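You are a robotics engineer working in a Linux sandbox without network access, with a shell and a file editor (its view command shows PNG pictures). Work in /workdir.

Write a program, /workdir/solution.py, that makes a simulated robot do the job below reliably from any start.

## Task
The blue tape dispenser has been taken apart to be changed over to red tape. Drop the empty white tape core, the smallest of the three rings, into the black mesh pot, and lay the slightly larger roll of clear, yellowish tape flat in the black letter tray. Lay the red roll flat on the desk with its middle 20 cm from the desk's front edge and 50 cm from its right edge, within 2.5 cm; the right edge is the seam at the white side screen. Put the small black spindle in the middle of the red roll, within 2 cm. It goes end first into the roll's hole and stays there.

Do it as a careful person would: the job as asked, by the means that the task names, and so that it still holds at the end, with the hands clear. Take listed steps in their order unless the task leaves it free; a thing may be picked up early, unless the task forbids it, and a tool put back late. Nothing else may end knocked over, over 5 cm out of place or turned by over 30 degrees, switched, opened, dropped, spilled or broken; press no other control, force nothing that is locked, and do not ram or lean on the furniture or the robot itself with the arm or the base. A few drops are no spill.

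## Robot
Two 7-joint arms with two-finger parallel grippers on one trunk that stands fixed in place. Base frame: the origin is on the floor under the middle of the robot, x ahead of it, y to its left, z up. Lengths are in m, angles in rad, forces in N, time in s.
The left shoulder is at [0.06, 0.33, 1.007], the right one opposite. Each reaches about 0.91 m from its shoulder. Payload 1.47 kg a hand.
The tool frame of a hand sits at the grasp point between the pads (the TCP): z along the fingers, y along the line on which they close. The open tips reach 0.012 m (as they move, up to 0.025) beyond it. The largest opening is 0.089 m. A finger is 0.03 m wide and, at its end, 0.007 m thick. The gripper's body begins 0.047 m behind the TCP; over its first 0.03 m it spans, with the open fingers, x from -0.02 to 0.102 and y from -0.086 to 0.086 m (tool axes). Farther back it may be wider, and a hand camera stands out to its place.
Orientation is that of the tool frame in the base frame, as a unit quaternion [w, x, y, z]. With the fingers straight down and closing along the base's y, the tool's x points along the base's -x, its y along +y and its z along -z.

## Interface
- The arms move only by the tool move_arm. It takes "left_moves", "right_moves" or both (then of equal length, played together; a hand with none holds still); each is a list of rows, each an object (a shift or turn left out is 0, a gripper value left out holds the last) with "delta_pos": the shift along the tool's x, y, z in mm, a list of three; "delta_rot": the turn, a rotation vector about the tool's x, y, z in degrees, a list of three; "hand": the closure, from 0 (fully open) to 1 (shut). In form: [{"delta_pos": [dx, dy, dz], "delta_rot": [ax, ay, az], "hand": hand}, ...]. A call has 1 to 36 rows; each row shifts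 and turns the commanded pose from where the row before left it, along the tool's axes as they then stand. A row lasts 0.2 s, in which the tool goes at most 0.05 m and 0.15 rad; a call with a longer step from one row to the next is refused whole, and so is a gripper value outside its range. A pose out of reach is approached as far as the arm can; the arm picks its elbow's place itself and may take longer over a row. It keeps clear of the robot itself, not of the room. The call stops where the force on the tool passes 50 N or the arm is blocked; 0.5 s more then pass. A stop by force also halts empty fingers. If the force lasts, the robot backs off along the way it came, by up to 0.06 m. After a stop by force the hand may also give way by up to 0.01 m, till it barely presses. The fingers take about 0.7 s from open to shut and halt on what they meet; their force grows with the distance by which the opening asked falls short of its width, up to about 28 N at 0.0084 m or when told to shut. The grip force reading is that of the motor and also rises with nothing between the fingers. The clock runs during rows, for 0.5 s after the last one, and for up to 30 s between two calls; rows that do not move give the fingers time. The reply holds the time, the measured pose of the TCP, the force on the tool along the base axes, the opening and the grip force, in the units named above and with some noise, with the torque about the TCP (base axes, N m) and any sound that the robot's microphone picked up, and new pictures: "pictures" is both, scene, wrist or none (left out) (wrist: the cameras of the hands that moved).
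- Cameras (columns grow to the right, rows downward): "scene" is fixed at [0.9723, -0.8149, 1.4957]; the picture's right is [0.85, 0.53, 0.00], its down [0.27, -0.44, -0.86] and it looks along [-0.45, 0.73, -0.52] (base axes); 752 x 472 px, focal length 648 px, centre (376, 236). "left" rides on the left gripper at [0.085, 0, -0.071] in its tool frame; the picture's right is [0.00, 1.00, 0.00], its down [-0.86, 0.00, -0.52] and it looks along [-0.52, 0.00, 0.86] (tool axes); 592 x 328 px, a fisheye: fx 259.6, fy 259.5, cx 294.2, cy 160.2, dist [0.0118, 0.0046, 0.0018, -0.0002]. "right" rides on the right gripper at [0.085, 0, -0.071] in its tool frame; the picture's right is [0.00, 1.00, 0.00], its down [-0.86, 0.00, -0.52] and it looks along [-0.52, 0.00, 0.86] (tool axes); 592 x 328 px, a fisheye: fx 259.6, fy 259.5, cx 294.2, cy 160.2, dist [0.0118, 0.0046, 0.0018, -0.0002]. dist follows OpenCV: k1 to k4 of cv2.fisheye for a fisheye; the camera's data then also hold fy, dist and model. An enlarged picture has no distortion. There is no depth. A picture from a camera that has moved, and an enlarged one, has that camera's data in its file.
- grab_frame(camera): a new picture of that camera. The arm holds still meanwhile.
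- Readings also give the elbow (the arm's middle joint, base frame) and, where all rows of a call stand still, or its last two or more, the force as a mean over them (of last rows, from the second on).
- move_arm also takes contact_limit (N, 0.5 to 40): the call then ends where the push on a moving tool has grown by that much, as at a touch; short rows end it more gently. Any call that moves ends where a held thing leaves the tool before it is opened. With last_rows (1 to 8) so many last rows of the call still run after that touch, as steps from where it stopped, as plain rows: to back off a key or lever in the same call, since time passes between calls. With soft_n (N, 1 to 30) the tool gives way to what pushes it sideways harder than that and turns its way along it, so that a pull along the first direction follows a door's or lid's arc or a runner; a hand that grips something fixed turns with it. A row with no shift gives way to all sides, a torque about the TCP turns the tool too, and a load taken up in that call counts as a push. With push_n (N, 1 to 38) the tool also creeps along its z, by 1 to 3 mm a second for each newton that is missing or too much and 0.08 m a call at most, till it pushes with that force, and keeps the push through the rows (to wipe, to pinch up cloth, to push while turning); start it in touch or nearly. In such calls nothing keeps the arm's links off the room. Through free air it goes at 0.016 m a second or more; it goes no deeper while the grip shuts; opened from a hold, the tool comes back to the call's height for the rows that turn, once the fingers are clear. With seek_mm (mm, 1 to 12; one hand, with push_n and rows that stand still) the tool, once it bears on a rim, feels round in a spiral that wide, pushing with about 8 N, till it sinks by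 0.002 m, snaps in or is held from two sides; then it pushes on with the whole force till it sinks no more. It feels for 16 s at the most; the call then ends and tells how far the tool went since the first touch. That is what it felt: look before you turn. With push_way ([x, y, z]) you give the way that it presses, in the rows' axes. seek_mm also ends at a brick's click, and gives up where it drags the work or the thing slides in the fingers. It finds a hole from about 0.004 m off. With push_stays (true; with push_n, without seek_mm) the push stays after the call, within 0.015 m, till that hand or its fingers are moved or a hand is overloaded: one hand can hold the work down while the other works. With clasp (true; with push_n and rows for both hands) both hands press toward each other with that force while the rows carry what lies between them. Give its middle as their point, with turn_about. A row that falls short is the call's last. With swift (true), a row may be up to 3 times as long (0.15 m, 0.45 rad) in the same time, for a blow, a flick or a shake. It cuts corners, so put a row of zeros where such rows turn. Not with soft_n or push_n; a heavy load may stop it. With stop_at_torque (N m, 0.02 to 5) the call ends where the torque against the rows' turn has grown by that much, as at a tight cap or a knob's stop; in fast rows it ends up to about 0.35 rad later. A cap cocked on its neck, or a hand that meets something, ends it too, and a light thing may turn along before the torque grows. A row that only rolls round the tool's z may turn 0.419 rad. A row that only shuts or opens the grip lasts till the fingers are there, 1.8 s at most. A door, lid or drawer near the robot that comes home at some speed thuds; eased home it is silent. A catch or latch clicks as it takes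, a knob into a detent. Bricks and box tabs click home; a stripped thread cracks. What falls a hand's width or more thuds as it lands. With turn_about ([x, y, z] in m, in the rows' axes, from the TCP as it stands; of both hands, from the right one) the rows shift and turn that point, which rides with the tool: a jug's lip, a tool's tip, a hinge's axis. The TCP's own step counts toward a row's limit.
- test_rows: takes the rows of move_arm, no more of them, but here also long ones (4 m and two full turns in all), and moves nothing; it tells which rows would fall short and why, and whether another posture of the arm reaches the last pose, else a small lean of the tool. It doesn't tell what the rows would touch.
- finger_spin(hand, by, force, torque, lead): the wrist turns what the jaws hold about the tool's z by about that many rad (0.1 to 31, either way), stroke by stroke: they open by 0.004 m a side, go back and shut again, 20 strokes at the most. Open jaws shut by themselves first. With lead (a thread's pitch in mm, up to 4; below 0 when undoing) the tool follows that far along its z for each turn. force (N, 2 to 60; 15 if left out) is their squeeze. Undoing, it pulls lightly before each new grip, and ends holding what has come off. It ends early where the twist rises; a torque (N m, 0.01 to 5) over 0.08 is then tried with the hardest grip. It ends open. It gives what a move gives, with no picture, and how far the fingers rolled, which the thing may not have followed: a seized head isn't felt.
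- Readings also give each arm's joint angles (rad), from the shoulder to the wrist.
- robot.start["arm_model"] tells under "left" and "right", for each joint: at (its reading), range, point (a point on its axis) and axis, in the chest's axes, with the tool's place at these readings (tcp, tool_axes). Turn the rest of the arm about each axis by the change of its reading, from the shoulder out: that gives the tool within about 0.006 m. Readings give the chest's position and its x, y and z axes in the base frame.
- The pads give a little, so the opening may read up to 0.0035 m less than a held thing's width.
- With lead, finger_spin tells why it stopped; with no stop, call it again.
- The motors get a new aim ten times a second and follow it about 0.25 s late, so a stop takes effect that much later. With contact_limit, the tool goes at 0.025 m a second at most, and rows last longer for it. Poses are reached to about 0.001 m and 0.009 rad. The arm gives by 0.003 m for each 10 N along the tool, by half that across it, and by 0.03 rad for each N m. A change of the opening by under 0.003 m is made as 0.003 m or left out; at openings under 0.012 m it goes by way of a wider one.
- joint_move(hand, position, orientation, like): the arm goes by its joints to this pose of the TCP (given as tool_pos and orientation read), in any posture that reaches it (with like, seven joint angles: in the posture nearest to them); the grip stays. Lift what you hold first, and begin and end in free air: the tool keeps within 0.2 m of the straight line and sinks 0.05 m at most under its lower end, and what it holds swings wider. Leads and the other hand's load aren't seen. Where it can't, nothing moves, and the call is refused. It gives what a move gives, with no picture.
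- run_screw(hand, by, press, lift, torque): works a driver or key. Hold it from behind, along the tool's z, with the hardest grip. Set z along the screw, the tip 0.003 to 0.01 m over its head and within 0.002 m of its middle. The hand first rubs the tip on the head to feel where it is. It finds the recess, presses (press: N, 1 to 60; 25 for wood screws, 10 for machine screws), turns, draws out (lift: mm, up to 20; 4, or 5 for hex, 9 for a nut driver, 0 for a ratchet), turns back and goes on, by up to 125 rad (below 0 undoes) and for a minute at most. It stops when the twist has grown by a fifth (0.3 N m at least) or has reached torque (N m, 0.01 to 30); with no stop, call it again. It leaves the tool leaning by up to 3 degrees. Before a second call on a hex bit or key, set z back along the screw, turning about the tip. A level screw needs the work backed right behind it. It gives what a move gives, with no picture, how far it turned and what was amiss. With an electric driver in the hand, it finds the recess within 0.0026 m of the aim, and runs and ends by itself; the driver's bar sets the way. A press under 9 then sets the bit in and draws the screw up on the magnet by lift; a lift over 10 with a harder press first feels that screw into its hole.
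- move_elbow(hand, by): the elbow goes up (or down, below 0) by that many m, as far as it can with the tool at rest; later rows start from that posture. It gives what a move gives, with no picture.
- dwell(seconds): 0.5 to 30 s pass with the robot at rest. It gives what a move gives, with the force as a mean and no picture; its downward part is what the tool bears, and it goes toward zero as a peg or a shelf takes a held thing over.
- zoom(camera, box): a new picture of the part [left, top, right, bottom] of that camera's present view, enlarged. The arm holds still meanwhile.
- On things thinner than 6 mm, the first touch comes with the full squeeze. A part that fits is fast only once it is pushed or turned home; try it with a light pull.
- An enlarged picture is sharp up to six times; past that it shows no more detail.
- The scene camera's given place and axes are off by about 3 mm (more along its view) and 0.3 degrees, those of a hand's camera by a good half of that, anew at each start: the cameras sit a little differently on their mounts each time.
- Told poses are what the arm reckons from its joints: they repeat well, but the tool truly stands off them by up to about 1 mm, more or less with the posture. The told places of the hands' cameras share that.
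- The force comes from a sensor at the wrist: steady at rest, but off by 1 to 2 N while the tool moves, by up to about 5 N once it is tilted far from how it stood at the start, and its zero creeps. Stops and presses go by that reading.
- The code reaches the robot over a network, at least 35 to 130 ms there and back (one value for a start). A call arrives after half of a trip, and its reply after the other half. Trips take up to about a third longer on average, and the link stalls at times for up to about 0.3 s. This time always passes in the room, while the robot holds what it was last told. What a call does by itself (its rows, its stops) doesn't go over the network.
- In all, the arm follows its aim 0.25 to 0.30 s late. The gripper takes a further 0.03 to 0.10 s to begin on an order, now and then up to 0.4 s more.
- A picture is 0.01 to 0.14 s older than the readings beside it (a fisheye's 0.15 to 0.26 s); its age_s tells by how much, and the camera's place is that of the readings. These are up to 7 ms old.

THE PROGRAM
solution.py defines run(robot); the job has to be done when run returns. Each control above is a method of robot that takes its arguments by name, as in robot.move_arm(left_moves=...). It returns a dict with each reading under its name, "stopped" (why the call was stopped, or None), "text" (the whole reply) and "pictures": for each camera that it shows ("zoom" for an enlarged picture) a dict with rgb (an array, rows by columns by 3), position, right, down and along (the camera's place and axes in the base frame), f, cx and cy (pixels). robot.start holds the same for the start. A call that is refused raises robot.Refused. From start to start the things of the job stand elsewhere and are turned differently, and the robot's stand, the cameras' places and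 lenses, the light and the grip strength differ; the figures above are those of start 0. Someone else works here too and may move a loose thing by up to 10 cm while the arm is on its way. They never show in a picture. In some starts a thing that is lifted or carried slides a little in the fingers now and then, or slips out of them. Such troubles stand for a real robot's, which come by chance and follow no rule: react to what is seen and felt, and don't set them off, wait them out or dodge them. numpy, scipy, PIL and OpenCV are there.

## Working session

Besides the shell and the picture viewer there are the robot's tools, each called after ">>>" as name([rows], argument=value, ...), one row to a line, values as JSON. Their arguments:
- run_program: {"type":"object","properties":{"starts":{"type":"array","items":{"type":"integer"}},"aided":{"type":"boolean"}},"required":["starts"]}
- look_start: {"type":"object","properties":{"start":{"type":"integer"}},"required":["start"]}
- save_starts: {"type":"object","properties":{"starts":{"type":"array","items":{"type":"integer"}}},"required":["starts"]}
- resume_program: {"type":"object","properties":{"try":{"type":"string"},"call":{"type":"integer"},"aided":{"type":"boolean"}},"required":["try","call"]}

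Start 0 reads:
t: 0.0
left_tool_pos: [0.433, 0.1638, 1.0701]
left_orientation: [0.0, 0.0, 1.0, 0.0]
left_contact_force: [0.0, 0.0, 0.0]
left_wrist_torque: [0.0, 0.0, 0.0]
left_finger_gap: 0.0889
left_grip_force: 0.0
left_joint angles: [1.337, -0.356, -0.768, 1.99, -0.248, 1.417, -2.501]
left_elbow: [0.08, 0.4029, 1.2948]
right_tool_pos: [0.376, -0.1101, 1.1455]
right_orientation: [0.0, 0.001, 1.0, 0.0]
right_contact_force: [0.0, 0.0, 0.0]
right_wrist_torque: [0.0, 0.0, 0.0]
right_finger_gap: 0.0889
right_grip_force: 0.1
right_joint angles: [0.908, -0.291, -0.241, 1.817, -0.068, 1.607, -2.466]
right_elbow: [0.048, -0.3649, 1.302]
chest position: [0.0, 0.0001, 1.0071]
chest axes: [[1.0, -0.0002, 0.0], [0.0002, 1.0, 0.0], [0.0, 0.0, 1.0]]
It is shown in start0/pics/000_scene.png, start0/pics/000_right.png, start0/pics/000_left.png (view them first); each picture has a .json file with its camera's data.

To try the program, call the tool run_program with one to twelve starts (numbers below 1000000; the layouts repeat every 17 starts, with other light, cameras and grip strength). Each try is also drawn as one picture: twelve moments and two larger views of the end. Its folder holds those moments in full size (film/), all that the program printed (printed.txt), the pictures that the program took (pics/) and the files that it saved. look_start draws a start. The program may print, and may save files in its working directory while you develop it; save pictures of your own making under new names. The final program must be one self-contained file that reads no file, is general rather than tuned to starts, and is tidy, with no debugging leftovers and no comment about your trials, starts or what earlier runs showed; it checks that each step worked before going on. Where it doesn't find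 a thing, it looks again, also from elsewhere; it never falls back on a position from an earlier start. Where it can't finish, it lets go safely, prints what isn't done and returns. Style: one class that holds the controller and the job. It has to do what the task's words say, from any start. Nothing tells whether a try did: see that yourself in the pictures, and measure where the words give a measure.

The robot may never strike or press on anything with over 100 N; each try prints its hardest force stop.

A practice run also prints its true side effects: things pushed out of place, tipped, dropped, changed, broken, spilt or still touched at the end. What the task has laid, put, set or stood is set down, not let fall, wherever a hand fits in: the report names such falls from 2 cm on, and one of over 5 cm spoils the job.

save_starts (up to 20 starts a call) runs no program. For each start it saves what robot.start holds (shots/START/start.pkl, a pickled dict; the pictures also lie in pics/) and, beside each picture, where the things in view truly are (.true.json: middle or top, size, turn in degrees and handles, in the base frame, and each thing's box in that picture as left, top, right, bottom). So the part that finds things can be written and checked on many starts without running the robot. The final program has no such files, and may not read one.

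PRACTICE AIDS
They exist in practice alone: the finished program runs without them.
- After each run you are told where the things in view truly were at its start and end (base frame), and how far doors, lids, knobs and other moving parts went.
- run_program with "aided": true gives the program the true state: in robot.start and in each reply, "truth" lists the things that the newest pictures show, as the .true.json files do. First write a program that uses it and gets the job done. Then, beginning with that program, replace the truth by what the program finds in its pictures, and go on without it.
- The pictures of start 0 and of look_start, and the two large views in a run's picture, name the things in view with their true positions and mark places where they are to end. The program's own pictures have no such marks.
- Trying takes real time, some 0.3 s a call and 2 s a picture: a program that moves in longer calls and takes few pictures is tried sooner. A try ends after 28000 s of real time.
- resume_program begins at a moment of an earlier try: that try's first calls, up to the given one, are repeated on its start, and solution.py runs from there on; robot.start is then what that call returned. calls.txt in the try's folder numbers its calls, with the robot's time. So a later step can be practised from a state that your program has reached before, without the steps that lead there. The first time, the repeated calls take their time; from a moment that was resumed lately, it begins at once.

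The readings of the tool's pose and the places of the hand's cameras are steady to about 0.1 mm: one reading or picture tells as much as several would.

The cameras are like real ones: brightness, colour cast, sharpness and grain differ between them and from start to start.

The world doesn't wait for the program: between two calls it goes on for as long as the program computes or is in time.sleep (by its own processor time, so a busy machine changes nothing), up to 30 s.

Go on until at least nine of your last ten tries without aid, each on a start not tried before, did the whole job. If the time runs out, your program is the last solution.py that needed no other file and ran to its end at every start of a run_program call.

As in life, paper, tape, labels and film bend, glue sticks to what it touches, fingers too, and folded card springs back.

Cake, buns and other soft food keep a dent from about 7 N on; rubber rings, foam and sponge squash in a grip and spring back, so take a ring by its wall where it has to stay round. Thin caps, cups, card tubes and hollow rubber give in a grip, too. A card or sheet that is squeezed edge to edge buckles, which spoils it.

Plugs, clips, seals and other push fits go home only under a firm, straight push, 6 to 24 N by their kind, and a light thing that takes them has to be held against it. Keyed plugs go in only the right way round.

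```bash
cd /workdir && ls -laR . | head -50 && cat start0/pics/*.json && nproc && free -g && python3 -c "import sys, cv2, numpy, scipy; print(sys.version, cv2.__version__, numpy.__version__, scipy.__version__)"
```

```text
.:
total 16
drwxr-xr-x  4 agent agent 4096 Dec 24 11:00 .
drwxr-xr-x 22 root  root  4096 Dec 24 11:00 ..
drwxr-xr-x  2 agent agent 4096 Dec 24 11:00 pics
drwxr-xr-x  3 agent agent 4096 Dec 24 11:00 start0

./pics:
total 8
drwxr-xr-x 2 agent agent 4096 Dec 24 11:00 .
drwxr-xr-x 4 agent agent 4096 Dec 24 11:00 ..

./start0:
total 12
drwxr-xr-x 3 agent agent 4096 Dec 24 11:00 .
drwxr-xr-x 4 agent agent 4096 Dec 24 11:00 ..
drwxr-xr-x 2 agent agent 4096 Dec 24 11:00 pics

./start0/pics:
total 948
drwxr-xr-x 2 agent agent   4096 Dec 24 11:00 .
drwxr-xr-x 3 agent agent   4096 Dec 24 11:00 ..
-rw-r--r-- 1 agent agent    271 Jan  1  1970 000_left.json
-rw-r--r-- 1 agent agent 266080 Jan  1  1970 000_left.png
-rw-r--r-- 1 agent agent    272 Jan  1  1970 000_right.json
-rw-r--r-- 1 agent agent 241855 Jan  1  1970 000_right.png
-rw-r--r-- 1 agent agent    197 Jan  1  1970 000_scene.json
-rw-r--r-- 1 agent agent 435194 Jan  1  1970 000_scene.png
{"position": [0.3473, 0.164, 1.1393], "right": [-0.0007, 1.0, 0.0015], "down": [0.8559, -0.0002, 0.5172], "along": [0.5172, 0.0016, -0.8559], "f": 259.6, "cx": 294.2, "cy": 160.2, "fy": 259.5, "dist": [0.0118, 0.0046, 0.0018, -0.0002], "model": "fisheye", "age_s": 0.238}{"position": [0.2897, -0.1108, 1.2171], "right": [0.0002, 1.0, 0.0014], "down": [0.8558, -0.0007, 0.5174], "along": [0.5174, 0.0011, -0.8558], "f": 259.6, "cx": 294.2, "cy": 160.2, "fy": 259.5, "dist": [0.0118, 0.0046, 0.0018, -0.0002], "model": "fisheye", "age_s": 0.174}{"position": [0.9723, -0.8149, 1.4957], "right": [0.8497, 0.5273, 0.0], "down": [0.2719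, -0.4382, -0.8567], "along": [-0.4517, 0.728, -0.5157], "f": 648.4, "cx": 376.0, "cy": 236.0, "age_s": 0.116}2
               total        used        free      shared  buff/cache   available
Mem:               3           0           3           0           0           3
Swap:              0           0           0
3.13.15 (main, Aug  5 2026, 12:25:43) [GCC 15.3.0] 4.12.0 2.3.5 1.16.1
```

View /workdir/start0/pics/000_scene.png

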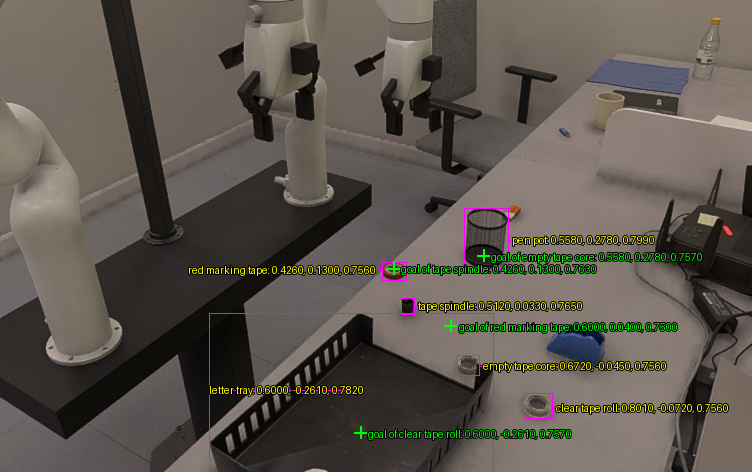

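View /workdir/start0/pics/000_right.png

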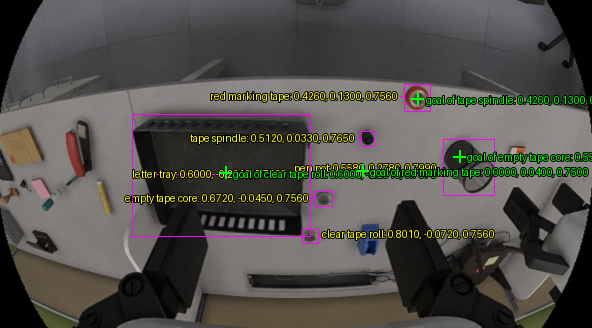

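View /workdir/start0/pics/000_left.png

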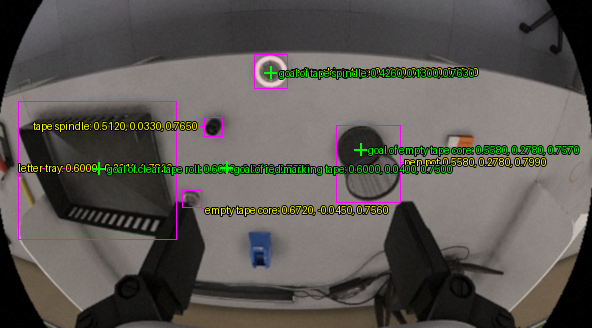

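>>> save_starts(starts=[0,1,2,3,4,5,6,7,8,9,10,11,12,13,14,15,16])

```text
shots/0: start.pkl, pics/000_scene.true.json, pics/000_right.true.json, pics/000_left.true.json
shots/1: start.pkl, pics/000_scene.true.json, pics/000_right.true.json, pics/000_left.true.json
shots/2: start.pkl, pics/000_scene.true.json, pics/000_right.true.json, pics/000_left.true.json
shots/3: start.pkl, pics/000_scene.true.json, pics/000_right.true.json, pics/000_left.true.json
shots/4: start.pkl, pics/000_scene.true.json, pics/000_right.true.json, pics/000_left.true.json
shots/5: start.pkl, pics/000_scene.true.json, pics/000_right.true.json, pics/000_left.true.json
shots/6: start.pkl, pics/000_scene.true.json, pics/000_right.true.json, pics/000_left.true.json
shots/7: start.pkl, pics/000_scene.true.json, pics/000_right.true.json, pics/000_left.true.json
shots/8: start.pkl, pics/000_scene.true.json, pics/000_right.true.json, pics/000_left.true.json
shots/9: start.pkl, pics/000_scene.true.json, pics/000_right.true.json, pics/000_left.true.json
shots/10: start.pkl, pics/000_scene.true.json, pics/000_right.true.json, pics/000_left.true.json
shots/11: start.pkl, pics/000_scene.true.json, pics/000_right.true.json, pics/000_left.true.json
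shots/12: start.pkl, pics/000_scene.true.json, pics/000_right.true.json, pics/000_left.true.json
shots/13: start.pkl, pics/000_scene.true.json, pics/000_right.true.json, pics/000_left.true.json
shots/14: start.pkl, pics/000_scene.true.json, pics/000_right.true.json, pics/000_left.true.json
shots/15: start.pkl, pics/000_scene.true.json, pics/000_right.true.json, pics/000_left.true.json
shots/16: start.pkl, pics/000_scene.true.json, pics/000_right.true.json, pics/000_left.true.json
```

```bash
cd /workdir && ls -R shots/0 && cat shots/0/pics/*.true.json && python3 -c "
import pickle
s=pickle.load(open('shots/0/start.pkl','rb'))
for k,v in s.items():
    if k=='pictures':
        for c,p in v.items():
            print(c,{a:(b.shape if a=='rgb' else b) for a,b in p.items()})
    else: print(k,repr(v))
"
```

```text
shots/0:
pics
start.pkl

shots/0/pics:
000_left.json
000_left.png
000_left.true.json
000_right.json
000_right.png
000_right.true.json
000_scene.json
000_scene.png
000_scene.true.json
{"time_s": 0.0, "things": [{"name": "empty tape core", "centre": [0.672, -0.045, 0.756], "size": [0.035, 0.035, 0.012], "yaw": -118.0, "tilt": 0, "foot_top_z": [0.75, 0.762], "box": [182, 190, 201, 207]}, {"name": "pen pot", "centre": [0.558, 0.278, 0.799], "size": [0.08, 0.08, 0.098], "yaw": -166.0, "tilt": 0, "foot_top_z": [0.75, 0.848], "box": [336, 125, 400, 202]}, {"name": "clear tape roll", "centre": [0.801, -0.072, 0.756], "size": [0.042, 0.042, 0.012], "yaw": -90.0, "tilt": 0, "foot_top_z": [0.75, 0.762]}, {"name": "letter tray", "centre": [0.6, -0.261, 0.782], "size": [0.255, 0.345, 0.065], "yaw": 177.0, "tilt": 0, "foot_top_z": [0.75, 0.815], "box": [18, 101, 176, 239]}, {"name": "red marking tape", "centre": [0.426, 0.13, 0.756], "size": [0.048, 0.046, 0.012], "yaw": 118.0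, "tilt": 0, "foot_top_z": [0.75, 0.762], "box": [254, 54, 287, 88]}, {"name": "middle desk", "top": [0.69, 0.08, 0.75], "size": [1.0, 0.52], "yaw": -90.0}, {"name": "tape spindle", "centre": [0.512, 0.033, 0.765], "size": [0.026, 0.024, 0.03], "yaw": 94.0, "tilt": 0, "foot_top_z": [0.75, 0.78], "box": [204, 117, 222, 136]}]}{"time_s": 0.0, "things": [{"name": "empty tape core", "centre": [0.672, -0.045, 0.756], "size": [0.035, 0.035, 0.012], "yaw": -118.0, "tilt": 0, "foot_top_z": [0.75, 0.762], "box": [315, 191, 332, 206]}, {"name": "pen pot", "centre": [0.558, 0.278, 0.799], "size": [0.08, 0.08, 0.098], "yaw": -166.0, "tilt": 0, "foot_top_z": [0.75, 0.848], "box": [443, 139, 494, 195]}, {"name": "clear tape roll", "centre": [0.801, -0.072, 0.756], "size": [0.042, 0.042, 0.012], "yaw": -90.0, "tilt": 0, "foot_top_z": [0.75, 0.762], "box": [302, 229, 318, 243]}, {"name": "letter tray", "centre": [0.6, -0.261, 0.782], "size": [0.255, 0.345, 0.065], "yaw": 177.0, "tilt": 0, "foot_top_z": [0.75, 0.815], "box": [132, 114, 310, 236]}, {"name": "red marking tape", "centre": [0.426, 0.13, 0.756], "size": [0.048, 0.046, 0.012], "yaw": 118.0, "tilt": 0, "foot_top_z": [0.75, 0.762], "box": [404, 84, 430, 111]}, {"name": "middle desk", "top": [0.69, 0.08, 0.75], "size": [1.0, 0.52], "yaw": -90.0}, {"name": "tape spindle", "centre": [0.512, 0.033, 0.765], "size": [0.026, 0.024, 0.03], "yaw": 94.0, "tilt": 0, "foot_top_z": [0.75, 0.78], "box": [361, 131, 374, 146]}]}{"time_s": 0.0, "things": [{"name": "empty tape core", "centre": [0.672, -0.045, 0.756], "size": [0.035, 0.035, 0.012], "yaw": -118.0, "tilt": 0, "foot_top_z": [0.75, 0.762], "box": [457, 355, 479, 375]}, {"name": "pen pot", "centre": [0.558, 0.278, 0.799], "size": [0.08, 0.08, 0.098], "yaw": -166.0, "tilt": 0, "foot_top_z":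 [0.75, 0.848], "box": [464, 208, 508, 268]}, {"name": "clear tape roll", "centre": [0.801, -0.072, 0.756], "size": [0.042, 0.042, 0.012], "yaw": -90.0, "tilt": 0, "foot_top_z": [0.75, 0.762], "box": [523, 393, 552, 418]}, {"name": "letter tray", "centre": [0.6, -0.261, 0.782], "size": [0.255, 0.345, 0.065], "yaw": 177.0, "tilt": 0, "foot_top_z": [0.75, 0.815], "box": [209, 313, 493, 472]}, {"name": "red marking tape", "centre": [0.426, 0.13, 0.756], "size": [0.048, 0.046, 0.012], "yaw": 118.0, "tilt": 0, "foot_top_z": [0.75, 0.762], "box": [382, 262, 406, 280]}, {"name": "middle desk", "top": [0.69, 0.08, 0.75], "size": [1.0, 0.52], "yaw": -90.0}, {"name": "tape spindle", "centre": [0.512, 0.033, 0.765], "size": [0.026, 0.024, 0.03], "yaw": 94.0, "tilt": 0, "foot_top_z": [0.75, 0.78], "box": [401, 298, 414, 314]}]}stopped None
text 't: 0.0\nleft_tool_pos: [0.433, 0.1638, 1.0701]\nleft_orientation: [0.0, 0.0, 1.0, 0.0]\nleft_contact_force: [0.0, 0.0, 0.0]\nleft_wrist_torque: [0.0, 0.0, 0.0]\nleft_finger_gap: 0.0889\nleft_grip_force: 0.0\nleft_joint angles: [1.337, -0.356, -0.768, 1.99, -0.248, 1.417, -2.501]\nleft_elbow: [0.08, 0.4029, 1.2948]\nright_tool_pos: [0.376, -0.1101, 1.1455]\nright_orientation: [0.0, 0.001, 1.0, 0.0]\nright_contact_force: [0.0, 0.0, 0.0]\nright_wrist_torque: [0.0, 0.0, 0.0]\nright_finger_gap: 0.0889\nright_grip_force: 0.1\nright_joint angles: [0.908, -0.291, -0.241, 1.817, -0.068, 1.607, -2.466]\nright_elbow: [0.048, -0.3649, 1.302]\nchest position: [0.0, 0.0001, 1.0071]\nchest axes: [[1.0, -0.0002, 0.0], [0.0002, 1.0, 0.0], [0.0, 0.0, 1.0]]'
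t 0.0
left_tool_pos [0.433, 0.1638, 1.0701]
left_orientation [0.0, 0.0, 1.0, 0.0]
left_contact_force [0.0, 0.0, 0.0]
left_wrist_torque [0.0, 0.0, 0.0]
left_finger_gap 0.0889
left_grip_force 0.0
left_joint angles [1.337, -0.356, -0.768, 1.99, -0.248, 1.417, -2.501]
left_elbow [0.08, 0.4029, 1.2948]
right_tool_pos [0.376, -0.1101, 1.1455]
right_orientation [0.0, 0.001, 1.0, 0.0]
right_contact_force [0.0, 0.0, 0.0]
right_wrist_torque [0.0, 0.0, 0.0]
right_finger_gap 0.0889
right_grip_force 0.1
right_joint angles [0.908, -0.291, -0.241, 1.817, -0.068, 1.607, -2.466]
right_elbow [0.048, -0.3649, 1.302]
chest position [0.0, 0.0001, 1.0071]
chest axes [[1.0, -0.0002, 0.0], [0.0002, 1.0, 0.0], [0.0, 0.0, 1.0]]
scene {'position': array([ 0.9723, -0.8149,  1.4957]), 'right': array([0.8497, 0.5273, 0.    ]), 'down': array([ 0.2719, -0.4382, -0.8567]), 'along': array([-0.4517,  0.728 , -0.5157]), 'f': 648.4, 'cx': 376.0, 'cy': 236.0, 'age_s': 0.116, 'rgb': (472, 752, 3)}
right {'position': array([ 0.2897, -0.1108,  1.2171]), 'right': array([2.0e-04, 1.0e+00, 1.4e-03]), 'down': array([ 8.558e-01, -7.000e-04,  5.174e-01]), 'along': array([ 0.5174,  0.0011, -0.8558]), 'f': 259.6, 'cx': 294.2, 'cy': 160.2, 'fy': 259.5, 'dist': array([ 0.0118,  0.0046,  0.0018, -0.0002]), 'model': 'fisheye', 'age_s': 0.174, 'rgb': (328, 592, 3)}
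left {'position': array([0.3473, 0.164 , 1.1393]), 'right': array([-7.0e-04,  1.0e+00,  1.5e-03]), 'down': array([ 8.559e-01, -2.000e-04,  5.172e-01]), 'along': array([ 0.5172,  0.0016, -0.8559]), 'f': 259.6, 'cx': 294.2, 'cy': 160.2, 'fy': 259.5, 'dist': array([ 0.0118,  0.0046,  0.0018, -0.0002]), 'model': 'fisheye', 'age_s': 0.238, 'rgb': (328, 592, 3)}
arm_model {'left': {'at': [1.3371, -0.3557, -0.76725, 1.9895, -0.24766, 1.41791, -2.50071], 'range': [[-3.05433, 3.05433], [-2.02458, 2.05949], [-3.05433, 3.05433], [-0.05236, 3.15905], [-3.05433, 3.05433], [-1.65806, 3.10669], [-3.05433, 3.05433]], 'point': [[0.06, 0.33, 0.0], [0.06, 0.33, 0.0], [0.0364, 0.4293, 0.2747], [0.08, 0.4032, 0.2878], [0.3719, 0.2093, 0.31], [0.3719, 0.2093, 0.31], [0.4329, 0.1639, 0.213]], 'axis': [[0.0, 0.0, -1.0], [0.9728, 0.2315, 0.0], [0.0806, -0.3388, -0.9374], [0.5496, 0.7997, -0.2418], [-0.7925, 0.5906, 0.1521], [0.5977, 0.8017, 0.0006], [-0.0005, -0.0004, 1.0]], 'slides': [False, False, False, False, False, False, False], 'tcp': [0.433, 0.164, 0.0632], 'tool_axes': [[-1.0, -0.0003, -0.0005], [-0.0003, 1.0, 0.0004], [0.0005, 0.0004, -1.0]]}, 'right': {'at': [0.90792, -0.29077, -0.24016, 1.81636, -0.06859, 1.6078, -2.46598], 'range': [[-3.05433, 3.05433], [-2.02458, 2.05949], [-3.05433, 3.05433], [-0.05236, 3.15905], [-3.05433, 3.05433], [-1.65806, 3.10669], [-3.05433, 3.05433]], 'point': [[0.06, -0.33, 0.0], [0.06, -0.33, 0.0], [0.0083, -0.3962, 0.2807], [0.0482, -0.3654, 0.2953], [0.3165, -0.1574, 0.3853], [0.3165, -0.1574, 0.3853], [0.3759, -0.11, 0.2883]], 'axis': [[0.0, 0.0, 1.0], [-0.7882, 0.6154, 0.0], [-0.1764, -0.2259, 0.958], [-0.6254, 0.7773, 0.0682], [0.7802, 0.6244, 0.0372], [-0.6249, 0.7807, -0.0004], [0.0004, -0.0001, -1.0]], 'slides': [False, False, False, False, False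, False, False], 'tcp': [0.3759, -0.11, 0.1385], 'tool_axes': [[-1.0, 0.0008, -0.0004], [0.0008, 1.0, -0.0001], [0.0004, -0.0001, -1.0]]}}
```

```bash
cd /workdir && cat > tab.py <<'E'
import json,pickle,glob,sys
for s in range(17):
    th={}
    for c in ['scene','left','right']:
        for t in json.load(open(f'shots/{s}/pics/000_{c}.true.json'))['things']:
            th.setdefault(t['name'],t)
    st=pickle.load(open(f'shots/{s}/start.pkl','rb'))
    print('---',s,st['left_tool_pos'],st['left_orientation'],st['right_tool_pos'],st['right_orientation'],st['chest position'],st['pictures']['scene']['position'],st['pictures']['scene']['f'])
    for n in sorted(th):
        t=th[n]
        print('   ',n.ljust(18),t.get('centre',t.get('top')),t['size'],t['yaw'],t.get('tilt'))
E
python3 tab.py
python3 -c "
from PIL import Image
for k,rng in enumerate([range(0,6),range(6,12),range(12,17)]):
    im=Image.new('RGB',(752*2,472*3))
    for i,s in enumerate(rng):
        im.paste(Image.open(f'shots/{s}/pics/000_scene.png'),((i%2)*752,(i//2)*472))
    im.save(f'/tmp/sc{k}.png')
"
```

```text
--- 0 [0.433, 0.1638, 1.0701] [0.0, 0.0, 1.0, 0.0] [0.376, -0.1101, 1.1455] [0.0, 0.001, 1.0, 0.0] [0.0, 0.0001, 1.0071] [ 0.9723 -0.8149  1.4957] 648.4
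    clear tape roll    [0.801, -0.072, 0.756] [0.042, 0.042, 0.012] -90.0 0
    empty tape core    [0.672, -0.045, 0.756] [0.035, 0.035, 0.012] -118.0 0
    letter tray        [0.6, -0.261, 0.782] [0.255, 0.345, 0.065] 177.0 0
    middle desk        [0.69, 0.08, 0.75] [1.0, 0.52] -90.0 None
    pen pot            [0.558, 0.278, 0.799] [0.08, 0.08, 0.098] -166.0 0
    red marking tape   [0.426, 0.13, 0.756] [0.048, 0.046, 0.012] 118.0 0
    tape spindle       [0.512, 0.033, 0.765] [0.026, 0.024, 0.03] 94.0 0
--- 1 [0.4053, 0.2226, 1.0708] [0.0, 0.0, 1.0, 0.0] [0.3508, -0.1744, 1.1143] [0.0, 0.0, 1.0, 0.0] [0.0, 0.0001, 1.0069] [0.7188 0.7741 1.687 ] 478.8
    clear tape roll    [0.801, -0.122, 0.756] [0.042, 0.042, 0.012] -90.0 0
    empty tape core    [0.637, -0.012, 0.756] [0.035, 0.035, 0.012] -167.0 0
    eraser             [0.54, 0.43, 0.756] [0.062, 0.022, 0.012] -90.0 0
    letter tray        [0.539, -0.343, 0.782] [0.255, 0.345, 0.065] 20.0 0
    middle desk        [0.69, 0.03, 0.75] [1.0, 0.52] -90.0 None
    pen pot            [0.477, 0.254, 0.799] [0.08, 0.08, 0.098] 171.0 0
    red marking tape   [0.727, 0.137, 0.756] [0.048, 0.046, 0.012] -128.0 0
    tape spindle       [0.523, 0.178, 0.765] [0.026, 0.024, 0.03] 48.0 0
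--- 2 [0.358, 0.1591, 1.1095] [0.0, 0.0, 1.0, 0.0] [0.3679, -0.1338, 1.1611] [0.001, 0.0, 1.0, 0.0] [0.0001, 0.0002, 1.0071] [0.705  0.714  1.8437] 490.5
    clear tape roll    [0.751, -0.072, 0.756] [0.042, 0.042, 0.012] -90.0 0
    empty tape core    [0.696, -0.011, 0.756] [0.035, 0.035, 0.012] 91.0 0
    letter tray        [0.458, -0.238, 0.782] [0.255, 0.345, 0.065] 4.0 0
    middle desk        [0.64, 0.08, 0.75] [1.0, 0.52] -90.0 None
    pen pot            [0.598, 0.441, 0.799] [0.08, 0.08, 0.098] -67.0 0
    red marking tape   [0.558, 0.21, 0.756] [0.048, 0.046, 0.012] 141.0 0
    tape spindle       [0.621, 0.103, 0.765] [0.026, 0.024, 0.03] -16.0 0
--- 3 [0.4407, 0.2563, 1.0945] [0.0, 0.0, 1.0, 0.0] [0.3851, -0.0698, 1.1245] [0.0, 0.0, 1.0, -0.001] [0.0, -0.0001, 1.0071] [ 0.9162 -0.6918  1.6182] 627.9
    clear tape roll    [0.801, -0.022, 0.756] [0.042, 0.042, 0.012] -90.0 0
    empty tape core    [0.728, 0.085, 0.756] [0.035, 0.035, 0.012] -21.0 0
    eraser             [0.54, 0.53, 0.756] [0.062, 0.022, 0.012] -90.0 0
    letter tray        [0.537, -0.161, 0.782] [0.255, 0.345, 0.065] -16.0 0
    middle desk        [0.69, 0.13, 0.75] [1.0, 0.52] -90.0 None
    pen pot            [0.686, 0.48, 0.799] [0.08, 0.08, 0.098] -129.0 0
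    red marking tape   [0.682, 0.384, 0.756] [0.048, 0.046, 0.012] -2.0 0
    tape spindle       [0.497, 0.125, 0.765] [0.026, 0.024, 0.03] 119.0 0
--- 4 [0.3614, 0.1523, 1.1157] [0.0, 0.0, 1.0, 0.001] [0.3729, -0.1199, 1.0846] [0.0, 0.0, 1.0, 0.0] [-0.0, -0.0002, 1.0072] [0.4334 0.8195 1.7538] 451.2
    clear tape roll    [0.801, -0.072, 0.756] [0.042, 0.042, 0.012] -90.0 0
    empty tape core    [0.654, 0.096, 0.756] [0.035, 0.035, 0.012] 98.0 0
    letter tray        [0.585, -0.286, 0.782] [0.255, 0.345, 0.065] 81.0 0
    middle desk        [0.69, 0.08, 0.75] [1.0, 0.52] -90.0 None
    pen pot            [0.715, 0.454, 0.799] [0.08, 0.08, 0.098] 45.0 0
    red marking tape   [0.509, -0.018, 0.756] [0.048, 0.046, 0.012] 179.0 0
    tape spindle       [0.47, 0.1, 0.765] [0.026, 0.024, 0.03] 17.0 0
--- 5 [0.3449, 0.1851, 1.1613] [0.0, 0.001, 1.0, 0.0] [0.3721, -0.1237, 1.1316] [0.0, 0.001, 1.0, 0.0] [0.0001, 0.0001, 1.007] [0.9454 0.8071 1.6032] 524.1
    clear tape roll    [0.801, -0.072, 0.756] [0.042, 0.042, 0.012] -90.0 0
    empty tape core    [0.51, 0.15, 0.756] [0.035, 0.035, 0.012] 137.0 0
    letter tray        [0.548, -0.308, 0.782] [0.255, 0.345, 0.065] 155.0 0
    middle desk        [0.69, 0.08, 0.75] [1.0, 0.52] -90.0 None
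    pen pot            [0.491, 0.25, 0.799] [0.08, 0.08, 0.098] 126.0 0
    red marking tape   [0.475, -0.014, 0.756] [0.048, 0.046, 0.012] 111.0 0
    tape spindle       [0.616, -0.064, 0.765] [0.026, 0.024, 0.03] 35.0 0
--- 6 [0.3907, 0.2481, 1.1106] [0.001, 0.0, 1.0, 0.0] [0.3757, -0.1103, 1.0809] [0.0, 0.0, 1.0, 0.0] [0.0, -0.0, 1.0072] [0.6583 0.7663 1.7884] 451.3
    clear tape roll    [0.801, -0.072, 0.756] [0.042, 0.042, 0.012] -90.0 0
    empty tape core    [0.452, -0.001, 0.756] [0.035, 0.035, 0.012] -4.0 0
    eraser             [0.54, 0.48, 0.756] [0.062, 0.022, 0.012] -90.0 0
    letter tray        [0.567, -0.313, 0.782] [0.255, 0.345, 0.065] -80.0 0
    middle desk        [0.69, 0.08, 0.75] [1.0, 0.52] -90.0 None
    pen pot            [0.751, 0.505, 0.799] [0.08, 0.08, 0.098] 15.0 0
    red marking tape   [0.704, 0.023, 0.756] [0.048, 0.046, 0.012] 103.0 0
    tape spindle       [0.689, 0.127, 0.765] [0.026, 0.024, 0.03] -72.0 0
--- 7 [0.3745, 0.1148, 1.122] [0.0, 0.0, 1.0, 0.0] [0.3414, -0.1922, 1.1265] [0.0, 0.001, 1.0, 0.0] [0.0, -0.0, 1.0071] [ 0.7754 -0.7247  1.7403] 494.9
    clear tape roll    [0.801, -0.122, 0.756] [0.042, 0.042, 0.012] -90.0 0
    empty tape core    [0.503, -0.067, 0.756] [0.035, 0.035, 0.012] -167.0 0
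    letter tray        [0.64, -0.3, 0.782] [0.255, 0.345, 0.065] -90.0 0
    middle desk        [0.69, 0.03, 0.75] [1.0, 0.52] -90.0 None
    pen pot            [0.665, 0.16, 0.799] [0.08, 0.08, 0.098] 150.0 0
    red marking tape   [0.538, 0.183, 0.756] [0.048, 0.046, 0.012] 2.0 0
    tape spindle       [0.738, -0.025, 0.765] [0.026, 0.024, 0.03] -133.0 0
--- 8 [0.3314, 0.2085, 1.1417] [0.001, 0.001, 1.0, -0.001] [0.3865, -0.0631, 1.1563] [0.0, 0.0, 1.0, 0.0] [0.0, 0.0002, 1.007] [ 0.8325 -0.621   1.7872] 458.3
    clear tape roll    [0.801, -0.072, 0.756] [0.042, 0.042, 0.012] -90.0 0
    empty tape core    [0.55, 0.026, 0.756] [0.035, 0.035, 0.012] -112.0 0
    letter tray        [0.57, -0.247, 0.782] [0.255, 0.345, 0.065] -177.0 0
    middle desk        [0.69, 0.08, 0.75] [1.0, 0.52] -90.0 None
    pen pot            [0.443, 0.292, 0.799] [0.08, 0.08, 0.098] 41.0 0
    red marking tape   [0.554, 0.398, 0.756] [0.048, 0.046, 0.012] -7.0 0
    tape spindle       [0.646, 0.254, 0.765] [0.026, 0.024, 0.03] 160.0 0
--- 9 [0.3694, 0.13, 1.1142] [0.001, 0.0, 1.0, -0.001] [0.4027, -0.2279, 1.0665] [0.001, 0.0, 1.0, 0.0] [0.0001, -0.0001, 1.0069] [0.8239 0.7782 1.6953] 531.0
    clear tape roll    [0.751, -0.122, 0.756] [0.042, 0.042, 0.012] -90.0 0
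    empty tape core    [0.376, -0.219, 0.756] [0.035, 0.035, 0.012] 1.0 0
    letter tray        [0.546, -0.333, 0.782] [0.255, 0.345, 0.065] 0.0 0
    middle desk        [0.64, 0.03, 0.75] [1.0, 0.52] -90.0 None
    pen pot            [0.595, 0.237, 0.799] [0.08, 0.08, 0.098] -35.0 0
    red marking tape   [0.552, 0.134, 0.756] [0.048, 0.046, 0.012] -90.0 0
    tape spindle       [0.595, 0.041, 0.765] [0.026, 0.024, 0.03] 158.0 0
--- 10 [0.3768, 0.2679, 1.0867] [0.0, 0.001, 1.0, 0.0] [0.4878, -0.0916, 1.1467] [0.0, -0.001, 1.0, 0.0] [-0.0001, 0.0001, 1.007] [1.0203 0.9513 1.5645] 573.3
    clear tape roll    [0.801, -0.022, 0.756] [0.042, 0.042, 0.012] -90.0 0
    empty tape core    [0.449, 0.214, 0.756] [0.035, 0.035, 0.012] 78.0 0
    letter tray        [0.574, -0.167, 0.782] [0.255, 0.345, 0.065] -178.0 0
    middle desk        [0.69, 0.13, 0.75] [1.0, 0.52] -90.0 None
    pen pot            [0.653, 0.582, 0.799] [0.08, 0.08, 0.098] -14.0 0
    red marking tape   [0.68, 0.341, 0.756] [0.048, 0.046, 0.012] -46.0 0
    tape spindle       [0.68, 0.153, 0.765] [0.026, 0.024, 0.03] 14.0 0
--- 11 [0.4915, 0.3207, 1.0727] [0.0, 0.0, 1.0, -0.001] [0.3803, -0.0962, 1.1566] [0.002, 0.002, 1.0, 0.0] [-0.0, 0.0, 1.007] [0.8173 1.0145 1.592 ] 512.0
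    clear tape roll    [0.801, -0.022, 0.756] [0.042, 0.042, 0.012] -90.0 0
    empty tape core    [0.444, 0.195, 0.756] [0.035, 0.035, 0.012] -91.0 0
    eraser             [0.54, 0.53, 0.756] [0.062, 0.022, 0.012] -90.0 0
    letter tray        [0.64, -0.2, 0.782] [0.255, 0.345, 0.065] -90.0 0
    middle desk        [0.69, 0.13, 0.75] [1.0, 0.52] -90.0 None
    pen pot            [0.564, 0.335, 0.799] [0.08, 0.08, 0.098] 17.0 0
    red marking tape   [0.492, 0.063, 0.756] [0.048, 0.046, 0.012] 35.0 0
    tape spindle       [0.739, 0.199, 0.765] [0.026, 0.024, 0.03] -14.0 0
--- 12 [0.3623, 0.2874, 1.109] [0.0, 0.0, 1.0, 0.0] [0.3869, -0.0602, 1.1034] [0.0, 0.001, 1.0, -0.001] [0.0, -0.0001, 1.0069] [0.9964 0.8519 1.6614] 562.7
    clear tape roll    [0.751, -0.022, 0.756] [0.042, 0.042, 0.012] -90.0 0
    empty tape core    [0.426, 0.094, 0.756] [0.035, 0.035, 0.012] -155.0 0
    eraser             [0.49, 0.53, 0.756] [0.062, 0.022, 0.012] -90.0 0
    letter tray        [0.485, -0.186, 0.782] [0.255, 0.345, 0.065] 85.0 0
    middle desk        [0.64, 0.13, 0.75] [1.0, 0.52] -90.0 None
    pen pot            [0.681, 0.56, 0.799] [0.08, 0.08, 0.098] -43.0 0
    red marking tape   [0.471, 0.166, 0.756] [0.048, 0.046, 0.012] 94.0 0
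    tape spindle       [0.607, 0.066, 0.765] [0.026, 0.024, 0.03] 4.0 0
--- 13 [0.3656, 0.141, 1.1195] [0.0, 0.0, 1.0, 0.0] [0.3566, -0.1633, 1.1658] [0.0, 0.002, 1.0, 0.0] [-0.0001, 0.0, 1.0069] [ 1.0281 -0.482   1.8258] 404.4
    clear tape roll    [0.801, -0.122, 0.756] [0.042, 0.042, 0.012] -90.0 0
    empty tape core    [0.654, -0.102, 0.756] [0.035, 0.035, 0.012] -45.0 0
    letter tray        [0.64, -0.3, 0.782] [0.255, 0.345, 0.065] -90.0 0
    middle desk        [0.69, 0.03, 0.75] [1.0, 0.52] -90.0 None
    pen pot            [0.611, 0.159, 0.799] [0.08, 0.08, 0.098] -56.0 0
    red marking tape   [0.724, 0.285, 0.756] [0.048, 0.046, 0.012] 36.0 0
    tape spindle       [0.681, -0.016, 0.765] [0.026, 0.024, 0.03] -31.0 0
--- 14 [0.3457, 0.1842, 1.106] [-0.001, 0.0, 1.0, 0.0] [0.3663, -0.1385, 1.1563] [0.0, 0.0, 1.0, 0.0] [0.0002, -0.0002, 1.0069] [ 0.9294 -0.7786  1.5436] 648.4
    clear tape roll    [0.751, -0.072, 0.756] [0.042, 0.042, 0.012] -90.0 0
    empty tape core    [0.391, -0.023, 0.756] [0.035, 0.035, 0.012] -23.0 0
    letter tray        [0.531, -0.26, 0.782] [0.255, 0.345, 0.065] 88.0 0
    middle desk        [0.64, 0.08, 0.75] [1.0, 0.52] -90.0 None
    pen pot            [0.438, 0.204, 0.799] [0.08, 0.08, 0.098] -95.0 0
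    red marking tape   [0.709, 0.211, 0.756] [0.048, 0.046, 0.012] -94.0 0
    tape spindle       [0.664, 0.113, 0.765] [0.026, 0.024, 0.03] 91.0 0
--- 15 [0.3925, 0.2459, 1.1114] [0.002, -0.001, 1.0, 0.0] [0.3619, -0.1484, 1.1585] [0.0, 0.0, 1.0, 0.0] [0.0001, -0.0002, 1.0072] [0.9012 0.9567 1.5681] 535.6
    clear tape roll    [0.801, -0.072, 0.756] [0.042, 0.042, 0.012] -90.0 0
    empty tape core    [0.475, 0.007, 0.756] [0.035, 0.035, 0.012] -82.0 0
    letter tray        [0.64, -0.25, 0.782] [0.255, 0.345, 0.065] -90.0 0
    middle desk        [0.69, 0.08, 0.75] [1.0, 0.52] -90.0 None
    pen pot            [0.551, 0.272, 0.799] [0.08, 0.08, 0.098] 170.0 0
    red marking tape   [0.437, 0.295, 0.756] [0.048, 0.046, 0.012] 49.0 0
    tape spindle       [0.43, 0.128, 0.765] [0.026, 0.024, 0.03] 122.0 0
--- 16 [0.3398, 0.1948, 1.1451] [-0.001, 0.0, 1.0, 0.001] [0.3793, -0.1, 1.0689] [0.001, 0.001, 1.0, 0.001] [0.0001, -0.0, 1.0068] [0.9169 0.8358 1.6694] 541.1
    clear tape roll    [0.801, -0.072, 0.756] [0.042, 0.042, 0.012] -90.0 0
    empty tape core    [0.458, -0.047, 0.756] [0.035, 0.035, 0.012] -162.0 0
    letter tray        [0.559, -0.305, 0.782] [0.255, 0.345, 0.065] -96.0 0
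    middle desk        [0.69, 0.08, 0.75] [1.0, 0.52] -90.0 None
    pen pot            [0.57, 0.295, 0.799] [0.08, 0.08, 0.098] 141.0 0
    red marking tape   [0.746, 0.247, 0.756] [0.048, 0.046, 0.012] 5.0 0
    tape spindle       [0.476, 0.082, 0.765] [0.026, 0.024, 0.03] 34.0 0
```

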